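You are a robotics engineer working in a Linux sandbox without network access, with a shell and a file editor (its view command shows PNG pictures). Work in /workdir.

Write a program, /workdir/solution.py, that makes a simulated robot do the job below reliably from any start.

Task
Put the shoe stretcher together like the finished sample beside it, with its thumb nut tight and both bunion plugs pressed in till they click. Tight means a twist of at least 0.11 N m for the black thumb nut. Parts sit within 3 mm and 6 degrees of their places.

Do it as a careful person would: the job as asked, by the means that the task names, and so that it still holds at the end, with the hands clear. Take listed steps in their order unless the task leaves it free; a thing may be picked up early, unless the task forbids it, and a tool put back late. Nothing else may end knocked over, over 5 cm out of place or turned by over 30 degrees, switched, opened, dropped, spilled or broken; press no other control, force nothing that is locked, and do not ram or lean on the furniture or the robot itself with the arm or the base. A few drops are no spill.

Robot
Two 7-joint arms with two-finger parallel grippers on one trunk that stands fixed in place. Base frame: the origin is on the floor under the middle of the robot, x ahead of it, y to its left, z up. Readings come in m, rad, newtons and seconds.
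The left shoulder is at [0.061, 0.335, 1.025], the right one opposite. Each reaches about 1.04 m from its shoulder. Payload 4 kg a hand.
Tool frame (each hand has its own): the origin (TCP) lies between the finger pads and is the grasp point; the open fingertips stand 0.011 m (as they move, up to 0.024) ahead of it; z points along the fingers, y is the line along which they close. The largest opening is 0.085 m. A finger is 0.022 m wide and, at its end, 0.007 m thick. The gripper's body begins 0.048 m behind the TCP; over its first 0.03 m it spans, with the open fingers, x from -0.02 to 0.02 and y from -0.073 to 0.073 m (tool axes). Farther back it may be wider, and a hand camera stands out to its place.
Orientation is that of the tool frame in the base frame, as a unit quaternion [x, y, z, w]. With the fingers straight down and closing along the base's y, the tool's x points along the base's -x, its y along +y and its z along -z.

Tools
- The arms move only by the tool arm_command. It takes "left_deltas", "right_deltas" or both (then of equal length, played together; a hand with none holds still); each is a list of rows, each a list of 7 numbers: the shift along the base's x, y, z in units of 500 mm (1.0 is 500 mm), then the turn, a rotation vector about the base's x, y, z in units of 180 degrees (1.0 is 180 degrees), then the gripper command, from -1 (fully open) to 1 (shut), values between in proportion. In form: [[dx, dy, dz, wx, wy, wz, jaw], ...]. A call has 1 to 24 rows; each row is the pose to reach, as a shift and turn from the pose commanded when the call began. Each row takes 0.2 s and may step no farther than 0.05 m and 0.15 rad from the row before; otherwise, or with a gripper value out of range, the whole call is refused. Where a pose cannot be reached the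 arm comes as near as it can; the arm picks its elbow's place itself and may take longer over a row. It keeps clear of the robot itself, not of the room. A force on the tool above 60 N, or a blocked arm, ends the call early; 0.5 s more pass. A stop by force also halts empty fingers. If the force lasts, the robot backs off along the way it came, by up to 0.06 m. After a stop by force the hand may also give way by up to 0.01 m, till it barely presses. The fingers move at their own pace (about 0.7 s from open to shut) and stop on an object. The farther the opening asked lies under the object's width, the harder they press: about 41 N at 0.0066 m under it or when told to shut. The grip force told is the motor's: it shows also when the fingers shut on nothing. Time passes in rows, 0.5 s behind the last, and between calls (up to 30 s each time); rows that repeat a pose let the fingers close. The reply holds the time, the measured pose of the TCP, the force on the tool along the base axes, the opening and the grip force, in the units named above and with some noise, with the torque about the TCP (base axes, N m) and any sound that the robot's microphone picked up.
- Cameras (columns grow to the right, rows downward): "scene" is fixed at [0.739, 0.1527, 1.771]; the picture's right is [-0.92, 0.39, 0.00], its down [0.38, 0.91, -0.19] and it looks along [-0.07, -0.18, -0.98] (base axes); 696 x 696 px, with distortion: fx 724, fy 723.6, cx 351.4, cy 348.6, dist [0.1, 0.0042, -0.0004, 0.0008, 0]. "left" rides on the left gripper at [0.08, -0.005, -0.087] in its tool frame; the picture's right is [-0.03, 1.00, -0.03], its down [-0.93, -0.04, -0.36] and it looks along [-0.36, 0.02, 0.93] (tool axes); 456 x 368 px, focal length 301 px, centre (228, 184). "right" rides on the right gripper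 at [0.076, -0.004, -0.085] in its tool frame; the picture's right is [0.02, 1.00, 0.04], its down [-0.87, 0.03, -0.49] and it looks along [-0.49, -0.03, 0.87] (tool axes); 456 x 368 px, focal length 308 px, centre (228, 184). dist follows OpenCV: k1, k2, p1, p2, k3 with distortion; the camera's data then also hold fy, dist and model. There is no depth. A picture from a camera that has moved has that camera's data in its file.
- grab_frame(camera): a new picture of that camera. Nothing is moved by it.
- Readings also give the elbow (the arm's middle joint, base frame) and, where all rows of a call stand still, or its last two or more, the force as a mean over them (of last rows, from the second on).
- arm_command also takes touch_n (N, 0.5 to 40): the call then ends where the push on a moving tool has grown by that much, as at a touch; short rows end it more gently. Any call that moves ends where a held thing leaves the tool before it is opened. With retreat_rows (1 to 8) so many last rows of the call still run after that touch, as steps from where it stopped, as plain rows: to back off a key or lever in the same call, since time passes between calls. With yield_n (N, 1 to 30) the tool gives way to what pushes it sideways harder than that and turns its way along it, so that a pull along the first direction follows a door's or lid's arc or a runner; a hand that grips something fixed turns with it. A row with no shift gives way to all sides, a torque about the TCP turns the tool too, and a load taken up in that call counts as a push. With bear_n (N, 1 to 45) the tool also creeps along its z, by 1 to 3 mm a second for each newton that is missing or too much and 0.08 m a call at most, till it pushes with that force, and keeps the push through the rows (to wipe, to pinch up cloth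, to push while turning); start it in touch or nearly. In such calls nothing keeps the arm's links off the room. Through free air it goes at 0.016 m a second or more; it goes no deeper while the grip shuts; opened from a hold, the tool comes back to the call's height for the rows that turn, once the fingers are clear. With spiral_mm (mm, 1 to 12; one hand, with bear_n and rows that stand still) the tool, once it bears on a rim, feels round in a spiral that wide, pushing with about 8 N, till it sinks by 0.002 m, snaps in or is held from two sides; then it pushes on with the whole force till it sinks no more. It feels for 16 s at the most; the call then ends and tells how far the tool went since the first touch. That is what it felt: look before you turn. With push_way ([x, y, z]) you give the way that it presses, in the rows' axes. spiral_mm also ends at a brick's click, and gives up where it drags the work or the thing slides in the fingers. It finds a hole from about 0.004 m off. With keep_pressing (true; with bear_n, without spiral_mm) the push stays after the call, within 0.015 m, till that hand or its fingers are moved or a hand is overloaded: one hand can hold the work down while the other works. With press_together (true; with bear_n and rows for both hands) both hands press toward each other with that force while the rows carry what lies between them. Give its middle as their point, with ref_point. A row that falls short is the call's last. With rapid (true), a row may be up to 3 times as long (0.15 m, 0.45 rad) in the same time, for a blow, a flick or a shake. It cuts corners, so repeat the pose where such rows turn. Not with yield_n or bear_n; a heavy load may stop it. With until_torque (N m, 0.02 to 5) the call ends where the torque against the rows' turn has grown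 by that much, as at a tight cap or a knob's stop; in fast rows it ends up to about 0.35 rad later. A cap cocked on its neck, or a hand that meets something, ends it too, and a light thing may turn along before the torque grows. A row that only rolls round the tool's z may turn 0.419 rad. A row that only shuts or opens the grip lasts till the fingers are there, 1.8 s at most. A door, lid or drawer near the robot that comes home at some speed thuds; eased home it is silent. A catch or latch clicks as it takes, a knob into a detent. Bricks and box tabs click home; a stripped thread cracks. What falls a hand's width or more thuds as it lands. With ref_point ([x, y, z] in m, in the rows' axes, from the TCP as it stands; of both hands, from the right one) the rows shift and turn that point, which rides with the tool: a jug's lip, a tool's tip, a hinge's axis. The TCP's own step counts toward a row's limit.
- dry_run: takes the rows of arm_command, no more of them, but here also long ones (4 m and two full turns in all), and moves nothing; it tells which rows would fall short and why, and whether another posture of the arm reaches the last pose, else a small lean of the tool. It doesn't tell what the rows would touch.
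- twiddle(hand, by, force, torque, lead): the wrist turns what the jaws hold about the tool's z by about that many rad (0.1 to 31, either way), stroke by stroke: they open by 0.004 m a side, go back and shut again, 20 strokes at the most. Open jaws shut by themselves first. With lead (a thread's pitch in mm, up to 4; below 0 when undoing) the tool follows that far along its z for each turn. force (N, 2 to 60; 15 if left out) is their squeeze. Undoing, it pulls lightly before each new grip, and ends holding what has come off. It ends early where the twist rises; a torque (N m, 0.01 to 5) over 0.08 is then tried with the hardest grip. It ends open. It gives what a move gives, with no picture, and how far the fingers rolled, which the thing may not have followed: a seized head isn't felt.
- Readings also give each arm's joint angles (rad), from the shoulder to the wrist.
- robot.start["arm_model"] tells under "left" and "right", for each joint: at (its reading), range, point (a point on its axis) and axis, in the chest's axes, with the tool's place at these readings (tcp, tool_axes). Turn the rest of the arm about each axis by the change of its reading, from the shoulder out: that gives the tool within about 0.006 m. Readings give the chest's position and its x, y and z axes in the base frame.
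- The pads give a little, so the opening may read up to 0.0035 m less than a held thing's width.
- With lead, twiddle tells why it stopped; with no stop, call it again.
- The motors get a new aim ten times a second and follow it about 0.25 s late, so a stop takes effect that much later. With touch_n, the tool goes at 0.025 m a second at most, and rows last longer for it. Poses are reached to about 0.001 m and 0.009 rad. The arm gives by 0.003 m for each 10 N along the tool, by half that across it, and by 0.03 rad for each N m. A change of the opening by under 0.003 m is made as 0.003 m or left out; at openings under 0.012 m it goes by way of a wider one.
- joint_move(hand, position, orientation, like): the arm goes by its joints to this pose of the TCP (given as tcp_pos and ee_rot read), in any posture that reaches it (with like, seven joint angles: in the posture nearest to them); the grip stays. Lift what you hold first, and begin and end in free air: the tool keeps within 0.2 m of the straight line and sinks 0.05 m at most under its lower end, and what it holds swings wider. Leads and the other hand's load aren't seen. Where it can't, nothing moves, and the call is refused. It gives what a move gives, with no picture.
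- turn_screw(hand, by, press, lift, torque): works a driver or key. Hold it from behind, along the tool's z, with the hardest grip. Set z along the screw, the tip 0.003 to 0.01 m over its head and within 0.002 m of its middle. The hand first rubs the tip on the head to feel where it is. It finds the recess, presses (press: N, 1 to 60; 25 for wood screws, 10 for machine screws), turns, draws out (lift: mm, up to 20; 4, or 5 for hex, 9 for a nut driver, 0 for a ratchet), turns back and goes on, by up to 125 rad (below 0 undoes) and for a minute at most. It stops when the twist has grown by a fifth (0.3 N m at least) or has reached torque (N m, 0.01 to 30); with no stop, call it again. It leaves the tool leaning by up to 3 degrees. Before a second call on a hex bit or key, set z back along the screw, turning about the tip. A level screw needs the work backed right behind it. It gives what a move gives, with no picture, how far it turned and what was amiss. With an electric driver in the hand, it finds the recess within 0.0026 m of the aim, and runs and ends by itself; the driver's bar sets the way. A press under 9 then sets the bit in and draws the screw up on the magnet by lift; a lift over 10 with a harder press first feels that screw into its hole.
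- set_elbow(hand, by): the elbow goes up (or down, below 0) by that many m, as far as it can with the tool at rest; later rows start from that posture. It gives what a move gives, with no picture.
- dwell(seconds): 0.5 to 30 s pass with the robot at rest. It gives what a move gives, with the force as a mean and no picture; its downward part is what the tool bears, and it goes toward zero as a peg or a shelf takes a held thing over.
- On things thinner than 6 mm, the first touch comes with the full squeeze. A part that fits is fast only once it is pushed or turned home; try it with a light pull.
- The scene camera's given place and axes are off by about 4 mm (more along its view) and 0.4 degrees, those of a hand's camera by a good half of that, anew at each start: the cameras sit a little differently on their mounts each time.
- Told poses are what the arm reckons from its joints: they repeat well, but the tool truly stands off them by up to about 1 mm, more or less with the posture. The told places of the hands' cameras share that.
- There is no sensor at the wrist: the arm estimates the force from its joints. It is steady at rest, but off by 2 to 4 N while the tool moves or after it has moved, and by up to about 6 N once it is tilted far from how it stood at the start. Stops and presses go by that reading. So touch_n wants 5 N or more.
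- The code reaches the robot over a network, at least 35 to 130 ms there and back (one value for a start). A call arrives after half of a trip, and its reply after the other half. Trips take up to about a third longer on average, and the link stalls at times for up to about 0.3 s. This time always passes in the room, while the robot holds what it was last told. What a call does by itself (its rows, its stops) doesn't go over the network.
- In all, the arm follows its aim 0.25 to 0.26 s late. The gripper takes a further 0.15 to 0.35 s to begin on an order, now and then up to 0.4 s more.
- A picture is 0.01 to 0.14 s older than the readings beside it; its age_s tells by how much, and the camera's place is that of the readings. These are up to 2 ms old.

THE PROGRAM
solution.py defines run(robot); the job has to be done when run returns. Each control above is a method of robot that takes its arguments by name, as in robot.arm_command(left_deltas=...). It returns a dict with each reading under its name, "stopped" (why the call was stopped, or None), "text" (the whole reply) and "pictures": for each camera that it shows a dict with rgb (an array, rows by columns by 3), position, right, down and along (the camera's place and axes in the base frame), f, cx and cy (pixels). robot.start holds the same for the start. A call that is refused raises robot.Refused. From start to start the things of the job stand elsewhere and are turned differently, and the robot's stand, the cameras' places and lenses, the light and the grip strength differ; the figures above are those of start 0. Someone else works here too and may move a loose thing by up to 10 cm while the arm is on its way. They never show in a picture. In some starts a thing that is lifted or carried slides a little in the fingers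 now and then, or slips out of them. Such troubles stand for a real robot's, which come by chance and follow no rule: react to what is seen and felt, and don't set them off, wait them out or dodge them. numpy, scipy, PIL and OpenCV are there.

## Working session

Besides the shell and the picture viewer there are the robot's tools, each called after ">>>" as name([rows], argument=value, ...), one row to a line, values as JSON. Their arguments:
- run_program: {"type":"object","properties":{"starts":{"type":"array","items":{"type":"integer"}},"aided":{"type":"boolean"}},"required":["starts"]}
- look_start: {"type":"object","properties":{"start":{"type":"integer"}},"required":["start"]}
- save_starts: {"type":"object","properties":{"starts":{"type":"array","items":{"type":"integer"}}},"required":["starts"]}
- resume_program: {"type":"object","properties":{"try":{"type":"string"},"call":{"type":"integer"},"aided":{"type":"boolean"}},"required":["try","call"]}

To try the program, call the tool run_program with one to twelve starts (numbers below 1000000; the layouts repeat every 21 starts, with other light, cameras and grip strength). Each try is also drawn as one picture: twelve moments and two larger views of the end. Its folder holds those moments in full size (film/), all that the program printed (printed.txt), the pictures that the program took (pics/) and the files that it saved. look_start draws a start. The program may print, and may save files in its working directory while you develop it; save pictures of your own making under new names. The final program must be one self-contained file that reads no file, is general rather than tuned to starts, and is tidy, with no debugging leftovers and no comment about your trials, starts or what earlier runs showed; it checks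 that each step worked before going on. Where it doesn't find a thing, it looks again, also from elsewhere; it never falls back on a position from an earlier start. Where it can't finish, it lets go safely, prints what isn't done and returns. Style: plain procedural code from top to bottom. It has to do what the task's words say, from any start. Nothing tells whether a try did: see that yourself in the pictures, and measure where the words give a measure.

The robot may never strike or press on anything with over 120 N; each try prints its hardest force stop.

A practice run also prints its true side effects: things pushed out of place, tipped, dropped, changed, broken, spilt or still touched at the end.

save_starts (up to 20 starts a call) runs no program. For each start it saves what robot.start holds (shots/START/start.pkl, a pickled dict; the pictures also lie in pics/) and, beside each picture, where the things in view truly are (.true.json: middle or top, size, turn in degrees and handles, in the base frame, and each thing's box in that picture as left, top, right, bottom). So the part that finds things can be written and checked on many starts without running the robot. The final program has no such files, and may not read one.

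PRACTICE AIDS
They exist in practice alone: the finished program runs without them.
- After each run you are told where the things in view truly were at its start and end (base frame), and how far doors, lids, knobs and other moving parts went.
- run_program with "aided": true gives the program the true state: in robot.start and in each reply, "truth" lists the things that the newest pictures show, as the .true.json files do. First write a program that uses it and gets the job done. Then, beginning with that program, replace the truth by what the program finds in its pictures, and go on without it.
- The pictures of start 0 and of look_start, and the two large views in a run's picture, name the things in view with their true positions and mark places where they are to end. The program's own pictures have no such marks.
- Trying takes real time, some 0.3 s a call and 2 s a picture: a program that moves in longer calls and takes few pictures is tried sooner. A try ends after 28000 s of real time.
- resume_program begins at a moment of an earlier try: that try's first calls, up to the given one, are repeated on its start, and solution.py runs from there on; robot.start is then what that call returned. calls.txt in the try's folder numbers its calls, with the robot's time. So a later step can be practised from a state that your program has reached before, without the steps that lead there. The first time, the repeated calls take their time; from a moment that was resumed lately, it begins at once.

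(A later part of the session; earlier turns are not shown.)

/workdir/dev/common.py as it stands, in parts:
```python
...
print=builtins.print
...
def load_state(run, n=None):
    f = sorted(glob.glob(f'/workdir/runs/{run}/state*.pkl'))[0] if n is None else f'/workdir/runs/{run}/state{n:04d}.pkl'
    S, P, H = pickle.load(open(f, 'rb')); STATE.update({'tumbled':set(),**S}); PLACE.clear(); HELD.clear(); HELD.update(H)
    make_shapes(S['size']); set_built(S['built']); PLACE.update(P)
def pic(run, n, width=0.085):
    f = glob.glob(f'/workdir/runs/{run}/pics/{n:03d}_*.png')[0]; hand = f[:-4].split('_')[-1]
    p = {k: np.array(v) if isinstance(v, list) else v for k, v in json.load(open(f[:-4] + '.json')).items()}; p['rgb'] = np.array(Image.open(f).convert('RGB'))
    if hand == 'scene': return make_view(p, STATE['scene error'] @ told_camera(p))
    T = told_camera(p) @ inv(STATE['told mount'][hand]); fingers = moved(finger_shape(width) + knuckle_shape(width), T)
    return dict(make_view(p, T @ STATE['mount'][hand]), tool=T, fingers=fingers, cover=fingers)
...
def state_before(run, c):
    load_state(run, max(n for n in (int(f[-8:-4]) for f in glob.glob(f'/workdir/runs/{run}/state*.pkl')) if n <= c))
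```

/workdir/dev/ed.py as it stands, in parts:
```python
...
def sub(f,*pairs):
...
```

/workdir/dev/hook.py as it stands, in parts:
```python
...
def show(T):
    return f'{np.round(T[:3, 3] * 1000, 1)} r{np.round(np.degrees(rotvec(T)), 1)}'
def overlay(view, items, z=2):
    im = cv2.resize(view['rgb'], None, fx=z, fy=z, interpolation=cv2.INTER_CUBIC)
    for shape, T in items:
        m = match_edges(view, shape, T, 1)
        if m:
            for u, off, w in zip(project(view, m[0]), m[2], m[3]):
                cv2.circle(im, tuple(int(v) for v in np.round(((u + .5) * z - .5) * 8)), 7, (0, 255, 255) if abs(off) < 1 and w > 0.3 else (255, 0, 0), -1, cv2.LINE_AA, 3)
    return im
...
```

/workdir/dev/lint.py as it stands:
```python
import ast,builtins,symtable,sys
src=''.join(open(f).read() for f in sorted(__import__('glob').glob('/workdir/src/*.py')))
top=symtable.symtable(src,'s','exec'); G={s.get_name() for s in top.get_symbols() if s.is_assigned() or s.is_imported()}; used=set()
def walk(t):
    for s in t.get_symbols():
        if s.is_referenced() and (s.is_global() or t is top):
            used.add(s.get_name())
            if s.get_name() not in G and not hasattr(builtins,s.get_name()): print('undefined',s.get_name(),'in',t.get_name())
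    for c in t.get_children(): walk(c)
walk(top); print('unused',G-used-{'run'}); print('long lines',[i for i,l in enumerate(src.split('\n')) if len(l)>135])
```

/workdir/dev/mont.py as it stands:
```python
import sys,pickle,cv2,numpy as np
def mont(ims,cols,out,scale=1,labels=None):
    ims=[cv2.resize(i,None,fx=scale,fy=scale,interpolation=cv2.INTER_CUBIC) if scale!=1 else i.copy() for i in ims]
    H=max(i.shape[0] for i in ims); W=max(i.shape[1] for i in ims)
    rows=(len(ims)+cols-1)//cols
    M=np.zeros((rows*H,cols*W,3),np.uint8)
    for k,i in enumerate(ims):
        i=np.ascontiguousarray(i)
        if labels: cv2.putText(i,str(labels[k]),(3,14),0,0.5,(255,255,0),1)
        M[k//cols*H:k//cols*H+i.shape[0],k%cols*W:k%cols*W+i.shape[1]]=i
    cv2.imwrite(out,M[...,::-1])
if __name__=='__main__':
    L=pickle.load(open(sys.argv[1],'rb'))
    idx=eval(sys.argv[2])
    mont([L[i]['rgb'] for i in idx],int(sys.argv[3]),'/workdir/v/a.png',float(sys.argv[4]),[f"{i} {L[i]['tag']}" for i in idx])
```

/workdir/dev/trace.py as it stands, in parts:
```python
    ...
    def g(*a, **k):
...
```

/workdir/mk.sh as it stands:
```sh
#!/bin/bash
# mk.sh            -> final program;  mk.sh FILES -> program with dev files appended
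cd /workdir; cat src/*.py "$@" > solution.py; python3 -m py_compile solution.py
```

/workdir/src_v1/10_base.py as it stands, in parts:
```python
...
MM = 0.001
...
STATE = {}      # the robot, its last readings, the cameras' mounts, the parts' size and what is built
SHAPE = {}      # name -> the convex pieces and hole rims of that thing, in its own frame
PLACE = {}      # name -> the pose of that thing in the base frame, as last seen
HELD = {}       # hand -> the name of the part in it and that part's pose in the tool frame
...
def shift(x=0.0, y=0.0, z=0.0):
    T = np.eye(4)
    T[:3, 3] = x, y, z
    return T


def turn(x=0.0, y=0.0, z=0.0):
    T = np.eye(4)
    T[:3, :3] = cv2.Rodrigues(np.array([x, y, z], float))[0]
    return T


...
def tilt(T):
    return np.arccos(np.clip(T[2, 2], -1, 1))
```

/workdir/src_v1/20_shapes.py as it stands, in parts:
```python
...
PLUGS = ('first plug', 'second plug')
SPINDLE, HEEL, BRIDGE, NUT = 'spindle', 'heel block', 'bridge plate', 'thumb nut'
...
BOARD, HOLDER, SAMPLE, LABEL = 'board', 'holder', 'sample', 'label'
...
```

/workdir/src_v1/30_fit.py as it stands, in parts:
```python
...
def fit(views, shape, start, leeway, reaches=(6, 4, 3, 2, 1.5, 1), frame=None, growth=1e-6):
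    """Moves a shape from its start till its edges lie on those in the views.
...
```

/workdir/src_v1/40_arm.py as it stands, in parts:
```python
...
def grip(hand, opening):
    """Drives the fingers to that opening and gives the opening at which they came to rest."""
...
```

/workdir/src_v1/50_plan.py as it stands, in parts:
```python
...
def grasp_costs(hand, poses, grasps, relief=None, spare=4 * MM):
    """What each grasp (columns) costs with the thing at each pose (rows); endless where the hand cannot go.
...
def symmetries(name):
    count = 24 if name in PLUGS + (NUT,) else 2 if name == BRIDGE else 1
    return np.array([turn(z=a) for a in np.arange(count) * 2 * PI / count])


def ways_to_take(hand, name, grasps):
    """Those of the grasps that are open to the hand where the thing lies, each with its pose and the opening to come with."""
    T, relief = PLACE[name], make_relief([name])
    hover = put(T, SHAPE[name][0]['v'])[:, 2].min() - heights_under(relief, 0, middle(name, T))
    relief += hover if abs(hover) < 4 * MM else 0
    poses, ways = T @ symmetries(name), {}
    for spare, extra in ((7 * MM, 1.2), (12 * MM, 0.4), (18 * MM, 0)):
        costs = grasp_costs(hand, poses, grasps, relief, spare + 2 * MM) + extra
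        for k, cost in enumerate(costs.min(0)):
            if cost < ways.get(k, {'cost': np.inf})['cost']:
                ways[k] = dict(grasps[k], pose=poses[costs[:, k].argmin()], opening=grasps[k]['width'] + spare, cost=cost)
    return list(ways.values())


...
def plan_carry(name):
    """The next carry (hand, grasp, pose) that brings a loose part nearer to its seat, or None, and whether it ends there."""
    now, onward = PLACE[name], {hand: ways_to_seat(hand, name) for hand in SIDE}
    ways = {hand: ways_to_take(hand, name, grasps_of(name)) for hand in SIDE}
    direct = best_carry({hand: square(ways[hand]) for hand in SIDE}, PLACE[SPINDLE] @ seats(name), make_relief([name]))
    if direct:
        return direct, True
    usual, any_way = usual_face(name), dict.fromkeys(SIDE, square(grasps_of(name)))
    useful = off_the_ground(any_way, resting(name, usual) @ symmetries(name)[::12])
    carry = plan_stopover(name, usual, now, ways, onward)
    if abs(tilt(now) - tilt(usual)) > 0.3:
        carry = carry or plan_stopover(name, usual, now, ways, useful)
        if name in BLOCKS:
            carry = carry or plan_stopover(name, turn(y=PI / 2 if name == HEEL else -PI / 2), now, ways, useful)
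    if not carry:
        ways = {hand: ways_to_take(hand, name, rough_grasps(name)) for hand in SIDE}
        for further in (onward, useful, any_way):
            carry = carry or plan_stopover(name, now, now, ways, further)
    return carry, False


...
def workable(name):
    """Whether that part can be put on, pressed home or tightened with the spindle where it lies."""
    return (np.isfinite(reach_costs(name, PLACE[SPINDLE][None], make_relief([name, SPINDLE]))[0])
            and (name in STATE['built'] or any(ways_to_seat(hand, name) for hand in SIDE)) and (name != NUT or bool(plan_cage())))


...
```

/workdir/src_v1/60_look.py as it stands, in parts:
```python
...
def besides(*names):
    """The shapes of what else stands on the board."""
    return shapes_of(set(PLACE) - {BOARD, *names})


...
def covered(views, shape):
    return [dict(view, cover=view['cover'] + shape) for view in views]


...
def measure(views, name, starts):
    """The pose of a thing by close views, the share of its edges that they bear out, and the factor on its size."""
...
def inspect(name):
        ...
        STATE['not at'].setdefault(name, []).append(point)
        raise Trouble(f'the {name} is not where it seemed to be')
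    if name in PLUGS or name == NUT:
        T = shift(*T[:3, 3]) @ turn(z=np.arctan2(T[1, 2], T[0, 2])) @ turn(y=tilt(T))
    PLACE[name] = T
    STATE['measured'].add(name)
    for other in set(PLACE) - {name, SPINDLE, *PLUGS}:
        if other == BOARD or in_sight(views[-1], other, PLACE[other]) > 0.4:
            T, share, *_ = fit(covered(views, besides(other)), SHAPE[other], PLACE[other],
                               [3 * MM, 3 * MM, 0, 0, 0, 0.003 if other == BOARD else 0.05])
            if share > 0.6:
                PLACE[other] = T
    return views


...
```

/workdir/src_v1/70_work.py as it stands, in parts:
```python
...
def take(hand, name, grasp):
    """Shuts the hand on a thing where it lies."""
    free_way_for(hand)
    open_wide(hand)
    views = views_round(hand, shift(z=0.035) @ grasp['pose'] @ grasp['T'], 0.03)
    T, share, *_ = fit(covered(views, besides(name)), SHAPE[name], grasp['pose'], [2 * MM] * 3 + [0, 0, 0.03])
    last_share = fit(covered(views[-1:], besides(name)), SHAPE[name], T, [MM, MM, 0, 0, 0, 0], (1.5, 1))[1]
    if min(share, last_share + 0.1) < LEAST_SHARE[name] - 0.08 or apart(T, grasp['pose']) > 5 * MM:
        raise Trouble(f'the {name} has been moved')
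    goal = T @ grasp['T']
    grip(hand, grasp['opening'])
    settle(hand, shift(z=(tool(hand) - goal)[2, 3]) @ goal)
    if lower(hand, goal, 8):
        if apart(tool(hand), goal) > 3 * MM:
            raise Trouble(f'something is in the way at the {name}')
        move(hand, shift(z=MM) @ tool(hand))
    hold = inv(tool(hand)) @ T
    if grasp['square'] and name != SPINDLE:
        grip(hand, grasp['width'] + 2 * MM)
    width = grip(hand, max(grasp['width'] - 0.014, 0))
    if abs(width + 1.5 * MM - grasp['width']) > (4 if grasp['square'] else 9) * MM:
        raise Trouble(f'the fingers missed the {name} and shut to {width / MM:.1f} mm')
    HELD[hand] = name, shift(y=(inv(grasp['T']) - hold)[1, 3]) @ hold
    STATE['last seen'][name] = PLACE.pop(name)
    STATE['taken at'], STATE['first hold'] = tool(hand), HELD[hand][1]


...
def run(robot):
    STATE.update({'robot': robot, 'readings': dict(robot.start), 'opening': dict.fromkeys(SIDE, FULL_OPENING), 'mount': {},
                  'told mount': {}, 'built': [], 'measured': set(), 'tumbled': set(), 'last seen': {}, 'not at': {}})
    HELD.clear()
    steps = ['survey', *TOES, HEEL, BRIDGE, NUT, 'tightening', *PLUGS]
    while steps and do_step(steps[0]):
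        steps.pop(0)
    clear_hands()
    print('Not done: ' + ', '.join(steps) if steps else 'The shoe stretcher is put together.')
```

```bash
cd /workdir; cat > /tmp/t.py <<'E'
exec(open('/workdir/dev/common.py').read())
state_before('029_start147011',398)
print({n:show(T) for n,T in PLACE.items()})
run='028_start147011'
for ns in ((444,446,448),(451,453,455),(476,478,480),(721,723,725)):
    vs=[pic(run,n) for n in ns]
    H,sh,*_=fit(covered(vs,besides(HOLDER)),SHAPE[HOLDER],PLACE[HOLDER],[3*MM,3*MM,0,0,0,0.05])
    print('holder',show(H),sh)
    H2,sh,*_=fit(covered(vs,besides(HOLDER)),SHAPE[HOLDER],H,[3*MM,3*MM,3*MM,0,0,0.05])
    print('holder3',show(H2),sh)
    P,sh,_=measure(vs,PLUGS[0],[shift(.6119,-.0704,.744)@turn(*np.radians([-83.6,56.9,85.6]))])
    print('plug',show(P),sh,'tool',show(vs[-1]['tool']), vs[-1]['tool'][:3,2])
    ims=[overlay(v,[(SHAPE[HOLDER],H),(SHAPE[PLUGS[0]],P)]) for v in vs]
    if ns[0]==444:
        PLACE[HOLDER]=H; PLACE[PLUGS[0]]=shift(*P[:3, 3]) @ turn(z=np.arctan2(P[1, 2], P[0, 2])) @ turn(y=tilt(P))
        PLACE[SPINDLE]=fit(vs,SHAPE[SPINDLE],PLACE[SPINDLE],[3*MM,3*MM,0,0,0,0.05])[0]
        c,d=plan_carry(PLUGS[0]); g=c[1]; print(c[0],d,show(g['T']),g['opening'],show(g['pose']@g['T']))
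E
python /tmp/t.py; grep -n "" runs/028_start147011/calls.txt | sed -n 412,422p
```

```text
{'board': '[709.5 -39.8 737.7] r[  0.    0.  -94.4]', 'sample': '[850.7 104.1 737.7] r[ -0.  -0. -94.]', 'label': '[784.6 171.1 737.7] r[ -0.    0.  -94.5]', 'holder': '[ 583.1 -112.5  737.7] r[ -0.    0.  -94.3]', 'first plug': '[618.4 -67.7 745.7] r[-88.4  54.6  88.4]', 'second plug': '[ 531.6 -211.5  745.7] r[ 44.1  82.  -44.1]', 'spindle': '[ 678.5 -152.2  738.3] r[ -0.   -0.  -88.3]'}
holder [ 584.5 -112.5  737.7] r[ -0.    0.  -94.5] 0.530223710881385
holder3 [ 585.9 -113.4  734.6] r[ -0.    0.  -94.2] 0.8434891790832493
plug [612.  -70.3 743.9] r[-83.8  56.5  85.2] 0.9359786303506957 tool [618.8 -63.3 830.4] r[ 26.8 152.1  -6.1] [ 0.4093 -0.1483 -0.9002]
right False [-18.4  -5.6   1.4] r[-54.   79.2 -52.8] 0.039833961341235645 [616.9 -67.3 762.3] r[-180.    0.   -0.]
holder [ 585.8 -112.4  737.7] r[ -0.    0.  -94.5] 0.4864076967757866
holder3 [ 583.7 -112.9  734.5] r[ -0.    0.  -94.4] 0.7694035185326775
plug [611.  -70.  744.2] r[-81.3  58.4  85.3] 0.8269915523910031 tool [610.5 -67.3 797.2] r[179.6   0.   -0.2] [-0.0021 -0.0066 -1.    ]
holder [ 585.9 -113.   737.7] r[ -0.    0.  -94.5] 0.4747960700870196
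holder3 [ 583.6 -113.1  734.3] r[ -0.    0.  -94.4] 0.8069966776639703
plug [610.7 -70.1 743.5] r[-80.8  59.   86. ] 0.8191616611996877 tool [611.2 -67.2 797.8] r[179.5  -0.6   0.1] [ 0.001  -0.0082 -1.    ]
holder [ 585.8 -113.1  737.7] r[ -0.    0.  -94.5] 0.5080935614981822
holder3 [ 583.7 -112.9  734.4] r[ -0.    0.  -94.4] 0.7641487551165057
plug [611.1 -70.1 744.4] r[-81.6  58.2  85.1] 0.8330685590038595 tool [611.2 -67.1 797.3] r[179.8   0.3  -0.2] [-0.0019 -0.0028 -1.    ]
412:412 933.5 s grab_frame
413:413 935.6 s arm_command
414:414 936.6 s arm_command
415:415 937.7 s arm_command
416:416 938.7 s arm_command
417:417 939.7 s arm_command
418:418 944.2 s arm_command
419:419 946.1 s arm_command
420:420 951.6 s arm_command
421:421 952.8 s arm_command
422:422 952.9 s grab_frame
```

```bash
cd /workdir; cat dev/ed.py; cat > /tmp/e.py <<'E'
exec(open('dev/ed.py').read())
sub('50', '''def ways_to_take(hand, name, grasps):''', '''def setbacks(poses, grasps):
    """How often the fingers have come down in vain about where they would for each grasp (columns) and pose (rows)."""
    tools = poses[:, None] @ np.reshape([grasp['T'] for grasp in grasps], (-1, 4, 4))
    return sum((norm((tools - T) @ [0, 0, 0.02, 1], axis=-1) < 5 * MM) & (np.abs(tools[..., 1] @ T[:, 1]) > 0.95)
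               for T in STATE['failed grasps'])


def ways_to_take(hand, name, grasps):''',
'''    poses, ways = T @ symmetries(name), {}
    for spare, extra in ((7 * MM, 1.2), (12 * MM, 0.4), (18 * MM, 0)):
        costs = grasp_costs(hand, poses, grasps, relief, spare + 2 * MM) + extra
''', '''    poses, ways = T @ symmetries(name), {}
    roomy, failed = np.array([cv2.dilate(relief[0], np.ones((7, 7))), relief[1]]), setbacks(poses, grasps)
    # The opening to spare, its cost, and after how many setbacks it is given up.
    openings = (7 * MM, 1.2, 3), (12 * MM, 0.4, 2), (18 * MM, 0, 1)
    for (spare, extra, patience), (heights, risk) in itertools.product(openings, ((roomy, 0), (relief, 1))):
        costs = grasp_costs(hand, poses, grasps, heights, spare + 2 * MM) + extra + risk
        costs += np.where(failed < patience, 2 * failed, np.inf)
''')
sub('70', '''    goal = T @ grasp['T']
    grip(hand, grasp['opening'])
''', '''    goal = T @ grasp['T']
    STATE['failed grasps'].append(grasp['pose'] @ grasp['T'])
    grip(hand, grasp['opening'])
''', '''    HELD[hand] = name, shift(y=(inv(grasp['T']) - hold)[1, 3]) @ hold
''', '''    STATE['failed grasps'].clear()
    HELD[hand] = name, shift(y=(inv(grasp['T']) - hold)[1, 3]) @ hold
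''', '''    if not carry:
        if workable(name) and''', '''    if not carry:
        STATE['failed grasps'].clear()
        if workable(name) and''',
'''                  'told mount': {}, 'built': [], 'measured': set(), 'tumbled': set(), 'last seen': {}, 'not at': {}})''',
'''                  'told mount': {}, 'built': [], 'measured': set(), 'tumbled': set(), 'last seen': {}, 'not at': {},
                  'failed grasps': []})''')
sub('60', '''            T, share, *_ = fit(covered(views, besides(other)), SHAPE[other], PLACE[other],
                               [3 * MM, 3 * MM, 0, 0, 0, 0.003 if other == BOARD else 0.05])
            if share > 0.6:
                PLACE[other] = T
''', '''            leeway = [3 * MM, 3 * MM, 0, 0, 0, 0.003] if other == BOARD else [3 * MM, 3 * MM, MM, 0, 0, 0.05]
            T, share, *_ = fit(covered(views, besides(other)), SHAPE[other], PLACE[other], leeway)
            if share > 0.6:
                PLACE[other] = shift(z=(PLACE[other] - T)[2, 3]) @ T
''')
E
python /tmp/e.py; cat > /tmp/t.py <<'E'
exec(open('/workdir/dev/common.py').read())
state_before('029_start147011',398); STATE['failed grasps']=[]
run='028_start147011'
vs=[pic(run,n) for n in (444,446,448)]
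H,sh,*_=fit(covered(vs,besides(HOLDER)),SHAPE[HOLDER],PLACE[HOLDER],[3*MM,3*MM,MM,0,0,0.05]); print(show(H),sh)
P,sh,_=measure(vs,PLUGS[0],[shift(.6119,-.0704,.744)@turn(*np.radians([-83.6,56.9,85.6]))])
PLACE[PLUGS[0]]=shift(*P[:3, 3]) @ turn(z=np.arctan2(P[1, 2], P[0, 2])) @ turn(y=tilt(P))
PLACE[SPINDLE]=fit(vs,SHAPE[SPINDLE],PLACE[SPINDLE],[3*MM,3*MM,0,0,0,0.05])[0]
for Hh in (PLACE[HOLDER], shift(z=(PLACE[HOLDER]-H)[2,3])@H):
  PLACE[HOLDER]=Hh; STATE['failed grasps']=[]
  for k in range(10):
    t=time.time(); c,d=plan_carry(PLUGS[0])
    if not c: print('none'); break
    g=c[1]; print(c[0],d,g['square'],round(g['cost'],1),round(g['opening']*1000),show(g['pose']@g['T']),round(time.time()-t,1)); STATE['failed grasps'].append(g['pose']@g['T'])
E
python /tmp/t.py
```

```text
import sys
def sub(f,*pairs):
    import glob
    f=glob.glob(f'/workdir/src/{f}*')[0] if f[0].isdigit() else f
    s=open(f).read()
    for a,b in zip(pairs[::2],pairs[1::2]):
        if isinstance(a,tuple):
            i=s.index(a[0]); j=s.index(a[1],i+1) if a[1] else len(s); s=s[:i]+b+s[j:]
        else:
            assert s.count(a)==1,(s.count(a),a); s=s.replace(a,b)
    open(f,'w').write(s)
[ 585.7 -113.3  735. ] r[ -0.    0.  -94.3] 0.7726224918566605
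right False False 3.2 40 [616.9 -67.3 762.3] r[-180.    0.   -0.] 2.5
right False False 5.6 34 [616.9 -67.3 762.3] r[-180.    0.   -0.] 2.5
right False False 8.4 29 [616.9 -67.3 762.3] r[-180.    0.   -0.] 2.8
left False False 5.3 40 [607.9 -70.  763.7] r[-22.9 168.6   9.4] 2.8
left False False 7.7 34 [607.9 -70.  763.7] r[-22.9 168.6   9.4] 2.5
left False False 10.5 29 [607.9 -70.  763.7] r[-22.9 168.6   9.4] 2.3
right False False 3.0 38 [613.4 -61.9 762.4] r[-155.9  -90.    -0. ] 2.5
right False False 5.4 32 [613.4 -61.9 762.4] r[-155.9  -90.    -0. ] 2.5
right False False 8.2 27 [613.4 -61.9 762.4] r[-155.9  -90.    -0. ] 2.5
right False False 2.2 40 [610.8 -67.3 762.3] r[-166.3  -68.9   -0. ] 2.4
left False False 4.1 40 [605.5 -71.4 762.9] r[-41.3 156.   10.3] 2.5
left False False 6.5 34 [605.5 -71.4 762.9] r[-41.3 156.   10.3] 2.5
left False False 9.3 29 [605.5 -71.4 762.9] r[-41.3 156.   10.3] 2.5
right False False 3.0 38 [613.4 -61.9 762.4] r[-155.9  -90.    -0. ] 2.5
right False False 5.4 32 [613.4 -61.9 762.4] r[-155.9  -90.    -0. ] 3.0
right False False 8.2 27 [613.4 -61.9 762.4] r[-155.9  -90.    -0. ] 3.6
left False False 3.2 40 [606.9 -68.  762.8] r[-38.  145.3   4.5] 2.6
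left False False 5.6 34 [606.9 -68.  762.8] r[-38.  145.3   4.5] 2.6
left False False 8.4 29 [606.9 -68.  762.8] r[-38.  145.3   4.5] 2.3
right False False 3.2 40 [616.9 -67.3 762.3] r[-180.    0.   -0.] 2.3
```

```bash
cd /workdir; sed -i "s/STATE.update({'tumbled':set(),\*\*S})/STATE.update({'tumbled':set(),'failed grasps':[],**S})/" dev/common.py; ./mk.sh; python dev/lint.py; ./mk.sh dev/hook.py dev/trace.py; python -c "print([(s,s%21) for s in (300017,300038,300059,300006,300007,300008,300009,300010,300011,300012,300013,300014)])"
```

```text
unused set()
long lines []
[(300017, 11), (300038, 11), (300059, 11), (300006, 0), (300007, 1), (300008, 2), (300009, 3), (300010, 4), (300011, 5), (300012, 6), (300013, 7), (300014, 8)]
```

>>> run_program(starts=[300017,300038,300059,300006,300007,300008,300009,300010,300011,300012,300013,300014])

```text
start 300017: the program ran to its end; ended at 1173 s after 566 calls; force stops 0; side effects: none; picture: runs/030_start300017/film.png
truly, at the start (base frame, m): stretcher spindle middle [0.713, -0.03, 0.769], turned -78.0 degrees; long toe block middle [0.742, -0.344, 0.757], turned -155.0 degrees; short toe block middle [0.608, -0.314, 0.757], turned 105.0 degrees; brass bridge plate middle [0.604, 0.127, 0.74], turned -161.0 degrees; heel block middle [0.719, 0.192, 0.762], turned 166.0 degrees; black thumb nut middle [0.541, -0.008, 0.743], turned 149.0 degrees; white bunion plug middle [0.617, -0.065, 0.744], turned 135.0 degrees; white bunion plug middle [0.533, -0.216, 0.744], turned -28.0 degrees; stretcher work board middle [0.71, -0.036, 0.735], turned -94.0 degrees; finished sample stretcher middle [0.849, 0.154, 0.77], turned -94.0 degrees
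truly, at the end (base frame, m): stretcher spindle middle [0.677, -0.088, 0.769], turned -88.0 degrees; long toe block middle [0.706, -0.203, 0.761], turned -88.0 degrees; short toe block middle [0.656, -0.201, 0.761], turned -88.0 degrees; brass bridge plate middle [0.679, -0.152, 0.786], turned 92.0 degrees; heel block middle [0.674, -0.025, 0.762], turned -88.0 degrees; black thumb nut middle [0.679, -0.152, 0.797], turned -85.0 degrees; white bunion plug middle [0.704, -0.211, 0.771], turned -161.0 degrees; white bunion plug middle [0.658, -0.212, 0.772], turned -138.0 degrees
truly, parts that move: white left trainer tongue turns from 0 (shut) to 150 (open) degrees: 132.3 at the start, 132.3 to 132.3 on the way, 132.3 at the end
The shoe stretcher is put together.
END calls 566 clock 1172.9 real 1545

start 300038: the program ran to its end; ended at 1319 s after 644 calls; force stops 0; side effects: none; picture: runs/030_start300038/film.png
truly, at the start (base frame, m): stretcher spindle middle [0.713, -0.03, 0.769], turned -78.0 degrees; long toe block middle [0.742, -0.344, 0.757], turned -155.0 degrees; short toe block middle [0.608, -0.314, 0.757], turned 105.0 degrees; brass bridge plate middle [0.604, 0.127, 0.74], turned -161.0 degrees; heel block middle [0.719, 0.192, 0.762], turned 166.0 degrees; black thumb nut middle [0.541, -0.008, 0.743], turned 149.0 degrees; white bunion plug middle [0.617, -0.065, 0.744], turned 135.0 degrees; white bunion plug middle [0.533, -0.216, 0.744], turned -28.0 degrees; stretcher work board middle [0.71, -0.036, 0.735], turned -94.0 degrees
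truly, at the end (base frame, m): stretcher spindle middle [0.682, -0.091, 0.769], turned -89.0 degrees; long toe block middle [0.709, -0.208, 0.761], turned -89.0 degrees; short toe block middle [0.658, -0.204, 0.761], turned -89.0 degrees; brass bridge plate middle [0.683, -0.155, 0.786], turned 91.0 degrees; heel block middle [0.68, -0.028, 0.762], turned -89.0 degrees; black thumb nut middle [0.683, -0.156, 0.797], turned -79.0 degrees; white bunion plug middle [0.707, -0.215, 0.772], turned -115.0 degrees; white bunion plug middle [0.661, -0.215, 0.772], turned -146.0 degrees
truly, parts that move: white left trainer tongue turns from 0 (shut) to 150 (open) degrees: 132.3 at the start, 132.3 to 132.3 on the way, 132.3 at the end
long toe block: the spindle has been moved
The shoe stretcher is put together.
END calls 644 clock 1318.9 real 1668

start 300059: the program ran to its end; ended at 1154 s after 555 calls; force stops 0; side effects: none; picture: runs/030_start300059/film.png
truly, at the start (base frame, m): stretcher spindle middle [0.713, -0.03, 0.769], turned -78.0 degrees; long toe block middle [0.742, -0.344, 0.757], turned -155.0 degrees; short toe block middle [0.608, -0.314, 0.757], turned 105.0 degrees; brass bridge plate middle [0.604, 0.127, 0.74], turned -161.0 degrees; heel block middle [0.719, 0.192, 0.762], turned 166.0 degrees; black thumb nut middle [0.541, -0.008, 0.743], turned 149.0 degrees; white bunion plug middle [0.617, -0.065, 0.744], turned 135.0 degrees; white bunion plug middle [0.533, -0.216, 0.744], turned -28.0 degrees; stretcher work board middle [0.71, -0.036, 0.735], turned -94.0 degrees; finished sample stretcher middle [0.849, 0.154, 0.77], turned -94.0 degrees
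truly, at the end (base frame, m): stretcher spindle middle [0.676, -0.088, 0.769], turned -89.0 degrees; long toe block middle [0.703, -0.205, 0.761], turned -89.0 degrees; short toe block middle [0.652, -0.201, 0.761], turned -89.0 degrees; brass bridge plate middle [0.677, -0.152, 0.786], turned 90.0 degrees; heel block middle [0.674, -0.025, 0.762], turned -89.0 degrees; black thumb nut middle [0.677, -0.152, 0.797], turned -77.0 degrees; white bunion plug middle [0.655, -0.212, 0.773], turned 171.0 degrees; white bunion plug middle [0.701, -0.212, 0.771], turned -158.0 degrees
truly, parts that move: white left trainer tongue turns from 0 (shut) to 150 (open) degrees: 132.3 at the start, 132.3 to 132.3 on the way, 132.3 at the end
The shoe stretcher is put together.
END calls 555 clock 1154.3 real 1510

start 300006: the program ran to its end; ended at 1391 s after 711 calls; force stops 0; side effects: none; picture: runs/030_start300006/film.png
truly, at the start (base frame, m): stretcher spindle middle [0.749, 0.02, 0.766], turned -90.0 degrees; long toe block middle [0.783, -0.242, 0.754], turned 47.0 degrees; short toe block middle [0.687, -0.264, 0.754], turned -124.0 degrees; brass bridge plate middle [0.632, 0.167, 0.739], turned 93.0 degrees; heel block middle [0.643, 0.321, 0.759], turned -108.0 degrees; black thumb nut middle [0.597, 0.091, 0.741], turned -158.0 degrees; white bunion plug middle [0.61, -0.013, 0.742], turned -176.0 degrees; white bunion plug middle [0.66, -0.172, 0.742], turned -24.0 degrees; stretcher work board middle [0.735, 0.017, 0.733], turned -89.0 degrees; finished sample stretcher middle [0.851, 0.207, 0.767], turned -89.0 degrees
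truly, at the end (base frame, m): stretcher spindle middle [0.7, 0.031, 0.766], turned -97.0 degrees; long toe block middle [0.71, -0.081, 0.758], turned -97.0 degrees; short toe block middle [0.663, -0.071, 0.758], turned -97.0 degrees; brass bridge plate middle [0.693, -0.029, 0.781], turned 83.0 degrees; heel block middle [0.708, 0.09, 0.759], turned -97.0 degrees; black thumb nut middle [0.693, -0.03, 0.792], turned -46.0 degrees; white bunion plug middle [0.664, -0.082, 0.768], turned -83.0 degrees; white bunion plug middle [0.707, -0.088, 0.768], turned -45.0 degrees
truly, parts that move: white left trainer tongue turns from 0 (shut) to 150 (open) degrees: 105.2 at the start, 105.2 to 105.2 on the way, 105.2 at the end
long toe block: the long toe block has slipped out of the right hand
long toe block: the long toe block has slid in the fingers
The shoe stretcher is put together.
END calls 710 clock 1390.8 real 1758

start 300007: the program ran to its end; ended at 1101 s after 549 calls; force stops 0; side effects: none; picture: runs/030_start300007/film.png
truly, at the start (base frame, m): stretcher spindle middle [0.746, -0.082, 0.758], turned -105.0 degrees; long toe block middle [0.762, -0.333, 0.746], turned 61.0 degrees; short toe block middle [0.663, -0.312, 0.746], turned -82.0 degrees; brass bridge plate middle [0.643, 0.095, 0.731], turned 176.0 degrees; heel block middle [0.695, 0.202, 0.751], turned 44.0 degrees; black thumb nut middle [0.709, 0.054, 0.733], turned -84.0 degrees; white bunion plug middle [0.652, -0.069, 0.734], turned 151.0 degrees; white bunion plug middle [0.657, -0.189, 0.734], turned -132.0 degrees; stretcher work board middle [0.752, -0.061, 0.725], turned -95.0 degrees
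truly, at the end (base frame, m): stretcher spindle middle [0.748, -0.082, 0.758], turned -105.0 degrees; long toe block middle [0.741, -0.195, 0.75], turned -105.0 degrees; short toe block middle [0.696, -0.179, 0.75], turned -105.0 degrees; brass bridge plate middle [0.731, -0.141, 0.774], turned 75.0 degrees; heel block middle [0.763, -0.023, 0.751], turned -105.0 degrees; black thumb nut middle [0.731, -0.141, 0.785], turned 116.0 degrees; white bunion plug middle [0.737, -0.201, 0.76], turned -160.0 degrees; white bunion plug middle [0.695, -0.19, 0.761], turned -161.0 degrees
truly, parts that move: white left trainer tongue turns from 0 (shut) to 150 (open) degrees: 132 at the start, 132 to 132 on the way, 132 at the end
thumb nut: the thumb nut is not where it seemed to be
The shoe stretcher is put together.
END calls 549 clock 1101.3 real 1414

start 300008: the program ran to its end; ended at 1168 s after 562 calls; force stops 0; side effects: none; picture: runs/030_start300008/film.png
truly, at the start (base frame, m): stretcher spindle middle [0.725, -0.059, 0.76], turned -97.0 degrees; long toe block middle [0.774, -0.348, 0.748], turned 160.0 degrees; short toe block middle [0.626, -0.294, 0.748], turned 105.0 degrees; brass bridge plate middle [0.632, 0.119, 0.732], turned 173.0 degrees; heel block middle [0.764, 0.195, 0.753], turned -134.0 degrees; black thumb nut middle [0.595, 0.086, 0.734], turned -2.0 degrees; white bunion plug middle [0.575, -0.064, 0.735], turned -106.0 degrees; white bunion plug middle [0.585, -0.121, 0.735], turned 62.0 degrees; stretcher work board middle [0.739, -0.041, 0.727], turned -96.0 degrees
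truly, at the end (base frame, m): stretcher spindle middle [0.727, -0.057, 0.76], turned -97.0 degrees; long toe block middle [0.738, -0.173, 0.752], turned -97.0 degrees; short toe block middle [0.689, -0.163, 0.752], turned -97.0 degrees; brass bridge plate middle [0.72, -0.119, 0.776], turned -97.0 degrees; heel block middle [0.734, 0.005, 0.753], turned -97.0 degrees; black thumb nut middle [0.72, -0.119, 0.788], turned 177.0 degrees; white bunion plug middle [0.69, -0.174, 0.764], turned 132.0 degrees; white bunion plug middle [0.735, -0.179, 0.762], turned -153.0 degrees
truly, parts that move: white left trainer tongue turns from 0 (shut) to 150 (open) degrees: 126.7 at the start, 126.7 to 126.7 on the way, 126.7 at the end
bridge plate: the bridge plate has been moved
The shoe stretcher is put together.
END calls 562 clock 1168.1 real 1484

start 300009: the program ran to its end; ended at 1364 s after 659 calls; force stops 0; side effects: none; picture: runs/030_start300009/film.png
truly, at the start (base frame, m): stretcher spindle middle [0.738, 0.176, 0.763], turned -87.0 degrees; long toe block middle [0.701, -0.09, 0.751], turned 116.0 degrees; short toe block middle [0.848, -0.096, 0.751], turned -19.0 degrees; brass bridge plate middle [0.635, 0.291, 0.734], turned -170.0 degrees; heel block middle [0.58, 0.166, 0.755], turned 82.0 degrees; black thumb nut middle [0.596, 0.321, 0.737], turned -65.0 degrees; white bunion plug middle [0.671, 0.153, 0.738], turned 115.0 degrees; white bunion plug middle [0.601, 0.093, 0.738], turned -119.0 degrees
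truly, at the end (base frame, m): stretcher spindle middle [0.676, -0.043, 0.763], turned -98.0 degrees; long toe block middle [0.684, -0.16, 0.755], turned -98.0 degrees; short toe block middle [0.635, -0.149, 0.754], turned -99.0 degrees; brass bridge plate middle [0.666, -0.105, 0.779], turned -98.0 degrees; heel block middle [0.684, 0.02, 0.755], turned -98.0 degrees; black thumb nut middle [0.667, -0.105, 0.79], turned 38.0 degrees; white bunion plug middle [0.636, -0.161, 0.766], turned 155.0 degrees; white bunion plug middle [0.681, -0.167, 0.765], turned -150.0 degrees
truly, parts that move: white left trainer tongue turns from 0 (shut) to 150 (open) degrees: 100.2 at the start, 100.2 to 100.2 on the way, 100.2 at the end
second plug: the second plug is not where it seemed to be
The shoe stretcher is put together.
END calls 659 clock 1364.2 real 1752

start 300010: the program ran to its end; ended at 1456 s after 708 calls; force stops 0; side effects: none; picture: runs/030_start300010/film.png
truly, at the start (base frame, m): stretcher spindle middle [0.678, -0.086, 0.757], turned -87.0 degrees; long toe block middle [0.768, -0.145, 0.745], turned -86.0 degrees; short toe block middle [0.886, -0.145, 0.745], turned 52.0 degrees; brass bridge plate middle [0.66, 0.272, 0.729], turned -26.0 degrees; heel block middle [0.685, 0.35, 0.75], turned 117.0 degrees; black thumb nut middle [0.614, 0.236, 0.72], turned 45.0 degrees; white bunion plug middle [0.627, 0.115, 0.724], turned 175.0 degrees; white bunion plug middle [0.728, 0.075, 0.733], turned -44.0 degrees
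truly, at the end (base frame, m): stretcher spindle middle [0.692, -0.081, 0.757], turned -80.0 degrees; long toe block middle [0.737, -0.188, 0.749], turned -80.0 degrees; short toe block middle [0.687, -0.193, 0.749], turned -80.0 degrees; brass bridge plate middle [0.703, -0.143, 0.774], turned -85.0 degrees; heel block middle [0.681, -0.019, 0.75], turned -80.0 degrees; black thumb nut middle [0.703, -0.143, 0.785], turned 127.0 degrees; white bunion plug middle [0.692, -0.204, 0.76], turned -175.0 degrees; white bunion plug middle [0.735, -0.195, 0.761], turned -127.0 degrees
truly, parts that move: white left trainer tongue turns from 0 (shut) to 150 (open) degrees: 133.1 at the start, 133.1 to 133.1 on the way, 133.1 at the end
The shoe stretcher is put together.
END calls 708 clock 1455.8 real 1792

start 300011: the program ran to its end; ended at 1063 s after 514 calls; force stops 0; side effects: none; picture: runs/030_start300011/film.png
truly, at the start (base frame, m): stretcher spindle middle [0.723, -0.017, 0.753], turned -95.0 degrees; long toe block middle [0.767, -0.287, 0.741], turned 76.0 degrees; short toe block middle [0.657, -0.277, 0.741], turned -75.0 degrees; brass bridge plate middle [0.606, 0.139, 0.726], turned -7.0 degrees; heel block middle [0.69, 0.201, 0.746], turned 144.0 degrees; black thumb nut middle [0.54, -0.023, 0.723], turned -165.0 degrees; white bunion plug middle [0.601, -0.04, 0.734], turned 51.0 degrees; white bunion plug middle [0.565, -0.179, 0.729], turned 171.0 degrees; stretcher work board middle [0.716, 0.014, 0.72], turned -91.0 degrees; finished sample stretcher middle [0.839, 0.203, 0.754], turned -91.0 degrees
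truly, at the end (base frame, m): stretcher spindle middle [0.726, -0.016, 0.753], turned -96.0 degrees; long toe block middle [0.738, -0.129, 0.745], turned -96.0 degrees; short toe block middle [0.691, -0.12, 0.745], turned -96.0 degrees; brass bridge plate middle [0.719, -0.078, 0.769], turned -96.0 degrees; heel block middle [0.732, 0.045, 0.746], turned -96.0 degrees; black thumb nut middle [0.72, -0.077, 0.78], turned 124.0 degrees; white bunion plug middle [0.692, -0.132, 0.757], turned -58.0 degrees; white bunion plug middle [0.735, -0.136, 0.755], turned -148.0 degrees
truly, parts that move: white left trainer tongue turns from 0 (shut) to 150 (open) degrees: 142.9 at the start, 142.9 to 142.9 on the way, 142.9 at the end
The shoe stretcher is put together.
END calls 514 clock 1062.7 real 1441

start 300012: the program ran to its end; ended at 1169 s after 597 calls; force stops 0; side effects: none; picture: runs/030_start300012/film.png
truly, at the start (base frame, m): stretcher spindle middle [0.75, -0.1, 0.754], turned -73.0 degrees; long toe block middle [0.788, -0.344, 0.742], turned 75.0 degrees; short toe block middle [0.696, -0.31, 0.742], turned -96.0 degrees; brass bridge plate middle [0.625, 0.088, 0.727], turned -170.0 degrees; heel block middle [0.548, 0.046, 0.736], turned 164.0 degrees; black thumb nut middle [0.621, 0.025, 0.729], turned -2.0 degrees; white bunion plug middle [0.588, -0.058, 0.73], turned 44.0 degrees; white bunion plug middle [0.604, -0.113, 0.73], turned 19.0 degrees
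truly, at the end (base frame, m): stretcher spindle middle [0.698, -0.052, 0.754], turned -91.0 degrees; long toe block middle [0.72, -0.161, 0.746], turned -91.0 degrees; short toe block middle [0.673, -0.156, 0.746], turned -91.0 degrees; brass bridge plate middle [0.697, -0.112, 0.769], turned 89.0 degrees; heel block middle [0.698, 0.009, 0.747], turned -91.0 degrees; black thumb nut middle [0.697, -0.112, 0.78], turned -98.0 degrees; white bunion plug middle [0.675, -0.167, 0.756], turned -37.0 degrees; white bunion plug middle [0.717, -0.168, 0.756], turned -72.0 degrees
truly, parts that move: white left trainer tongue turns from 0 (shut) to 150 (open) degrees: 143.5 at the start, 143.5 to 143.5 on the way, 143.5 at the end
The shoe stretcher is put together.
END calls 597 clock 1168.9 real 1494

start 300013: the program ran to its end; ended at 1230 s after 555 calls; force stops 0; side effects: none; picture: runs/030_start300013/film.png
truly, at the start (base frame, m): stretcher spindle middle [0.697, -0.071, 0.754], turned -100.0 degrees; long toe block middle [0.596, -0.347, 0.742], turned 91.0 degrees; short toe block middle [0.707, -0.338, 0.742], turned -107.0 degrees; brass bridge plate middle [0.587, 0.072, 0.727], turned 173.0 degrees; heel block middle [0.595, 0.165, 0.747], turned 100.0 degrees; black thumb nut middle [0.536, 0.042, 0.729], turned -32.0 degrees; white bunion plug middle [0.571, -0.075, 0.73], turned -60.0 degrees; white bunion plug middle [0.496, -0.199, 0.719], turned 106.0 degrees; stretcher work board middle [0.686, -0.066, 0.722], turned -95.0 degrees; finished sample stretcher middle [0.82, 0.113, 0.755], turned -95.0 degrees
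truly, at the end (base frame, m): stretcher spindle middle [0.695, -0.071, 0.754], turned -101.0 degrees; long toe block middle [0.698, -0.185, 0.746], turned -101.0 degrees; short toe block middle [0.652, -0.171, 0.746], turned -101.0 degrees; brass bridge plate middle [0.683, -0.131, 0.77], turned 78.0 degrees; heel block middle [0.707, -0.011, 0.747], turned -101.0 degrees; black thumb nut middle [0.683, -0.131, 0.781], turned 47.0 degrees; white bunion plug middle [0.694, -0.191, 0.756], turned -153.0 degrees; white bunion plug middle [0.652, -0.183, 0.757], turned -96.0 degrees
truly, parts that move: white left trainer tongue turns from 0 (shut) to 150 (open) degrees: 146.7 at the start, 146.7 to 146.7 on the way, 146.7 at the end
The shoe stretcher is put together.
END calls 555 clock 1229.9 real 1566

start 300014: the program ran to its end; ended at 1370 s after 699 calls; force stops 0; side effects: none; picture: runs/030_start300014/film.png
truly, at the start (base frame, m): stretcher spindle middle [0.686, 0.087, 0.768], turned -69.0 degrees; long toe block middle [0.637, -0.16, 0.756], turned 33.0 degrees; short toe block middle [0.755, -0.165, 0.756], turned -166.0 degrees; brass bridge plate middle [0.551, 0.247, 0.74], turned -21.0 degrees; heel block middle [0.68, 0.433, 0.761], turned -138.0 degrees; black thumb nut middle [0.532, 0.172, 0.743], turned -61.0 degrees; white bunion plug middle [0.548, 0.029, 0.744], turned -36.0 degrees; white bunion plug middle [0.534, -0.036, 0.744], turned 12.0 degrees; stretcher work board middle [0.686, 0.127, 0.735], turned -88.0 degrees; finished sample stretcher middle [0.801, 0.326, 0.769], turned -88.0 degrees
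truly, at the end (base frame, m): stretcher spindle middle [0.631, -0.029, 0.768], turned -98.0 degrees; long toe block middle [0.639, -0.145, 0.76], turned -98.0 degrees; short toe block middle [0.591, -0.134, 0.76], turned -99.0 degrees; brass bridge plate middle [0.622, -0.092, 0.785], turned 81.0 degrees; heel block middle [0.64, 0.033, 0.761], turned -99.0 degrees; black thumb nut middle [0.622, -0.091, 0.796], turned 68.0 degrees; white bunion plug middle [0.591, -0.145, 0.772], turned -119.0 degrees; white bunion plug middle [0.636, -0.152, 0.771], turned -154.0 degrees
truly, parts that move: white left trainer tongue turns from 0 (shut) to 150 (open) degrees: 133.8 at the start, 133.8 to 133.8 on the way, 133.8 at the end
long toe block: something is in the way under the long toe block
heel block: the heel block has slid in the fingers
The shoe stretcher is put together.
END calls 699 clock 1370.3 real 1695
```

```bash
cd /workdir; dev/s.sh 300014 300009 300007 300006 300038 | cut -c1-260
```

```text
== 300014

(long) #22 take:r lay_down <<long toe block: something is in the way under the long toe block>> lay_down <<clearing the right hand: something is in the way under the long toe block>>
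(long) #52 take:r lay_down
(long) #81 take:l put_on m[-0.5 0.5 2.8] OFF [-0.1 -0.3 0.5] r[0. -0.2 -0. ] s0.97 
(short) #141 take:r put_on m[0.4 -1.5 6.8] OFF [-0. -0.5 0.1] r[0.2 -0.2 -0.4] s0.92 
(heel) #192 take:l put_on <<heel block: the heel block has slid in the fingers>> lay_down
(heel) #226 take:l put_on m[-0.1 -0.1 -0.3] OFF [-0.3 -0.1 -0.4] r[0.1 0.2 -0.1] s0.73 
(bridge) #277 take:l put_on m[1. 0.5 21.3] m[-0.3 0.3 1.3] OFF [1.1 -0.1 -0.4] r[-0.2 -1.8 -0.1] s0.83 
(thumb nut) #340 slide_spindle take:l
(thumb nut) #365 take:r put_on m[-0.5 0.6 6.6] OFF [-0.3 -0.2 7. ] r[-0.6 1.8 0.5] s0.73 
tighten_nut() #430 OFF [0.1 0.2 6.8] r[0.8 -2. 0.6] s0.76  <<The thumb nut stands a twist of 0.38 N m.>> try_twist=True OFF [-0.2 -0. -0.1] r[1.1 -0.3 0.1] s0.65 
(first plug) #487 take:r put_on m[0.6 0.5 7.9] OFF [-0.2 -0.1 6.9] r[-0.8 -0.5 -0.3] s0.78  press_home press=True <<The first plug has clicked home.>> OFF [-0.3 -0.1 0.2] r[-0.3 0.9 0.4] s0.97 
(second plug) #574 take:l lay_down
(second plug) #607 take:r put_on m[-1. 0.5 4.2] OFF [-0.2 -0.1 4.5] r[0.1 -0.4 0. ] s0.96  press_home press=True <<The second plug has clicked home.>> OFF [0. 0. 1.1] r[-0.7 0.2 0.5] s0.96  <<The shoe stretcher is put together.>> <<END calls 699 clock 1370.3 r
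== 300009

(long) #17 take:r lay_down
(long) #42 take:l put_on m[0.3 -1.2 0.8] OFF [0.4 -0.5 0.3] r[0.4 -0.1 -0.1] s0.92 
(short) #97 take:r lay_down
(short) #128 take:l put_on m[0.2 -1. 7.8] OFF [0.3 -0.7 0.2] r[-0.6 -0.1 -0.4] s0.93 
(heel) #184 take:l put_on m[0.3 0.5 -0.7] OFF [-0.2 0.5 -0.1] r[0.1 0.1 0.3] s0.94 
(bridge) #238 take:l put_on m[0.4 -0.1 -0.8] OFF [-0.3 0.1 0.1] r[-1.5 0.4 1. ] s0.78 
(thumb nut) #291 slide_spindle take:l
(thumb nut) #320 take:l put_on m[0.8 -0.5 5.4] OFF [0.4 -0.4 6.7] r[0.4 -2.1 1.2] s0.70 
tighten_nut() #380 OFF [0.3 -0.4 6.6] r[0.5 -2. 2. ] s0.73  <<The thumb nut stands a twist of 0.36 N m.>> try_twist=True OFF [0.1 -0.5 0. ] r[-1.2 2.3 0.9] s0.68 
(first plug) #436 take:r put_on m[-0. 0.4 6.9] OFF [-0.8 0.1 6.2] r[-0.3 -1.5 -0.4] s0.94  press_home press=True <<The first plug has clicked home.>> OFF [0.2 0.1 -0.3] r[-0.4 0.9 -0.2] s0.96 
(second plug) #531 <<second plug: the second plug is not where it seemed to be>>
(second plug) #543 take:l lay_down
(second plug) #571 take:l put_on m[0.1 0.7 5.3] OFF [-0. 0.2 5.8] r[-0.6 -0.5 -0.8] s0.97  press_home press=True <<The second plug has clicked home.>> OFF [0.2 0.1 0.6] r[-0.9 -0.1 0.4] s0.97  <<The shoe stretcher is put together.>> <<END calls 659 clock 1364.
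== 300007

(long) #16 take:r put_on m[-0.7 -0.6 0.5] OFF [-0.3 -0.6 0. ] r[-0.2 -0.2 -0.1] s0.90 
(short) #62 take:r put_on m[-0.1 -0.9 9.6] OFF [0.2 -0.1 0.2] r[0.5 -0. -0.4] s0.90 
(heel) #116 take:l lay_down
(heel) #147 take:r put_on m[0.6 0.4 -0.6] OFF [0. 0. -0.1] r[0.3 0. -0.3] s0.90 
(bridge) #205 take:r put_on m[-0.7 0.3 2.5] OFF [-0.6 -0.6 1.8] r[0.7 -1.2 -0.7] s0.67 
(thumb nut) #261 <<thumb nut: the thumb nut is not where it seemed to be>>
(thumb nut) #272 take:r put_on m[-0.3 0.3 6.9] OFF [0.2 -0.2 4.7] r[0.6 -1.8 -0.3] s0.86 
tighten_nut() #325 OFF [0.3 -0.1 4.5] r[0.4 -2.2 2.3] s0.80  <<The thumb nut stands a twist of 0.33 N m.>> try_twist=True OFF [0.3 -0.2 0. ] r[-0.1 -2. -0.5] s0.74 
(first plug) #378 take:r put_on m[-0.1 -0.6 6.7] OFF [-0.2 -0.1 6.7] r[-0.4 1.7 0.4] s0.97  press_home press=True <<The first plug has clicked home.>> OFF [-0.9 -0.1 0.1] r[0.2 1. 0.3] s0.97 
(second plug) #464 take:r put_on m[0.9 -0.4 8.5] OFF [-0. -0.1 7.1] r[0.6 1. -0.2] s0.96  press_home press=True <<The second plug has clicked home.>> OFF [-0.1 -0.1 1. ] r[-0.1 2.4 -0.1] s0.97  <<The shoe stretcher is put together.>> <<END calls 549 clock 1101
== 300006

(long) #16 slide_spindle take:r
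(long) #41 take:r lay_down <<long toe block: the long toe block has slipped out of the right hand>>
(long) #77 take:r lay_down
(long) #109 take:r put_on <<long toe block: the long toe block has slid in the fingers>> lay_down
(long) #155 take:r put_on m[-0.5 0.3 0.6] OFF [-0.5 -0.3 -0.1] r[-0.2 -0.2 0.1] s0.90 
(short) #209 take:r put_on m[-0.2 -0.4 9.4] OFF [-0.4 -0.5 0.4] r[0. -0.3 -0. ] s0.91 
(heel) #263 take:l put_on m[-0.5 -0.3 -1.7] OFF [0.4 1. -0.7] r[0.4 0.2 0.5] s0.66 
(bridge) #314 take:l put_on m[0.1 0.6 1.3] OFF [0. 0.4 -0.3] r[-0.9 0.7 0.9] s0.92 
(thumb nut) #369 take:r put_on m[0.1 1.1 6.5] OFF [0.4 0. 5.2] r[0.5 -1.8 -1.5] s0.69 
tighten_nut() #427 OFF [0.4 0.1 5.2] r[0.4 -1.7 -1.5] s0.70  <<The thumb nut stands a twist of 0.34 N m.>> try_twist=True OFF [0.1 0. 0.1] r[0.6 -1. 0.1] s0.65 
(first plug) #487 take:r put_on m[0. 0.4 6.9] OFF [-0.3 0. 6.2] r[-0.2 -1.3 -0.1] s0.92  press_home press=True <<The first plug has clicked home.>> OFF [-0.6 -0. 0. ] r[-0.5 0.7 -0.1] s0.92 
(second plug) #578 take:l lay_down
(second plug) #617 take:r put_on m[0.2 0.5 7.2] OFF [0. 0.1 7.3] r[1. -0.2 0.4] s0.90  press_home press=True <<The second plug has clicked home.>> OFF [-0. 0.1 -0. ] r[-0.2 1.3 0.5] s0.91  <<The shoe stretcher is put together.>> <<END calls 710 clock 1390.8 re
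== 300038

(long) #16 slide_spindle take:r <<long toe block: the spindle has been moved>>
(long) #30 take:r lay_down
(long) #65 take:l put_on m[0.3 0.2 1.9] OFF [0.2 0.1 1.1] r[0.2 -0.3 -0.2] s0.95 
(short) #127 take:r put_on m[0.1 -0.5 8.4] OFF [-0. 0.1 -0. ] r[0.7 -0.1 -0.3] s0.84 
(heel) #182 take:l put_on m[0.3 -0.1 0.6] OFF [0.7 0.6 0.3] r[-0.5 -0.6 -1.7] s0.59 
(bridge) #235 take:r put_on m[-0.4 0.5 0.9] OFF [-0.1 0. 0.9] r[-0.7 -1.2 0.3] s0.70 
(thumb nut) #293 slide_spindle take:r
(thumb nut) #318 take:r put_on m[-0.3 0.4 6.5] OFF [0.1 -0.4 6.3] r[-1.7 -1.4 0. ] s0.73 
tighten_nut() #375 OFF [0. -0.1 6.1] r[0.4 -2.2 -1.5] s0.73  <<The thumb nut stands a twist of 0.32 N m.>> try_twist=True OFF [0. -0.4 -0.2] r[-2.3 -0.8 -1. ] s0.66 
(first plug) #431 take:r lay_down
(first plug) #464 take:r put_on m[0.5 0. 6.3] OFF [0.5 0.2 4.1] r[-1.1 -1.2 -0.5] s0.93  press_home press=True <<The first plug has clicked home.>> OFF [-0.2 -0.2 0.4] r[1.1 0.2 0.6] s0.86 
(second plug) #553 take:r put_on m[-0.1 0.1 8. ] OFF [-0.8 -0. 6.6] r[0.6 -2.2 -0.5] s0.94  press_home press=True <<The second plug has clicked home.>> OFF [-0.6 0. 0.5] r[0.1 -1.2 -0.2] s0.94  <<The shoe stretcher is put together.>> <<END calls 644 clock 1318
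```

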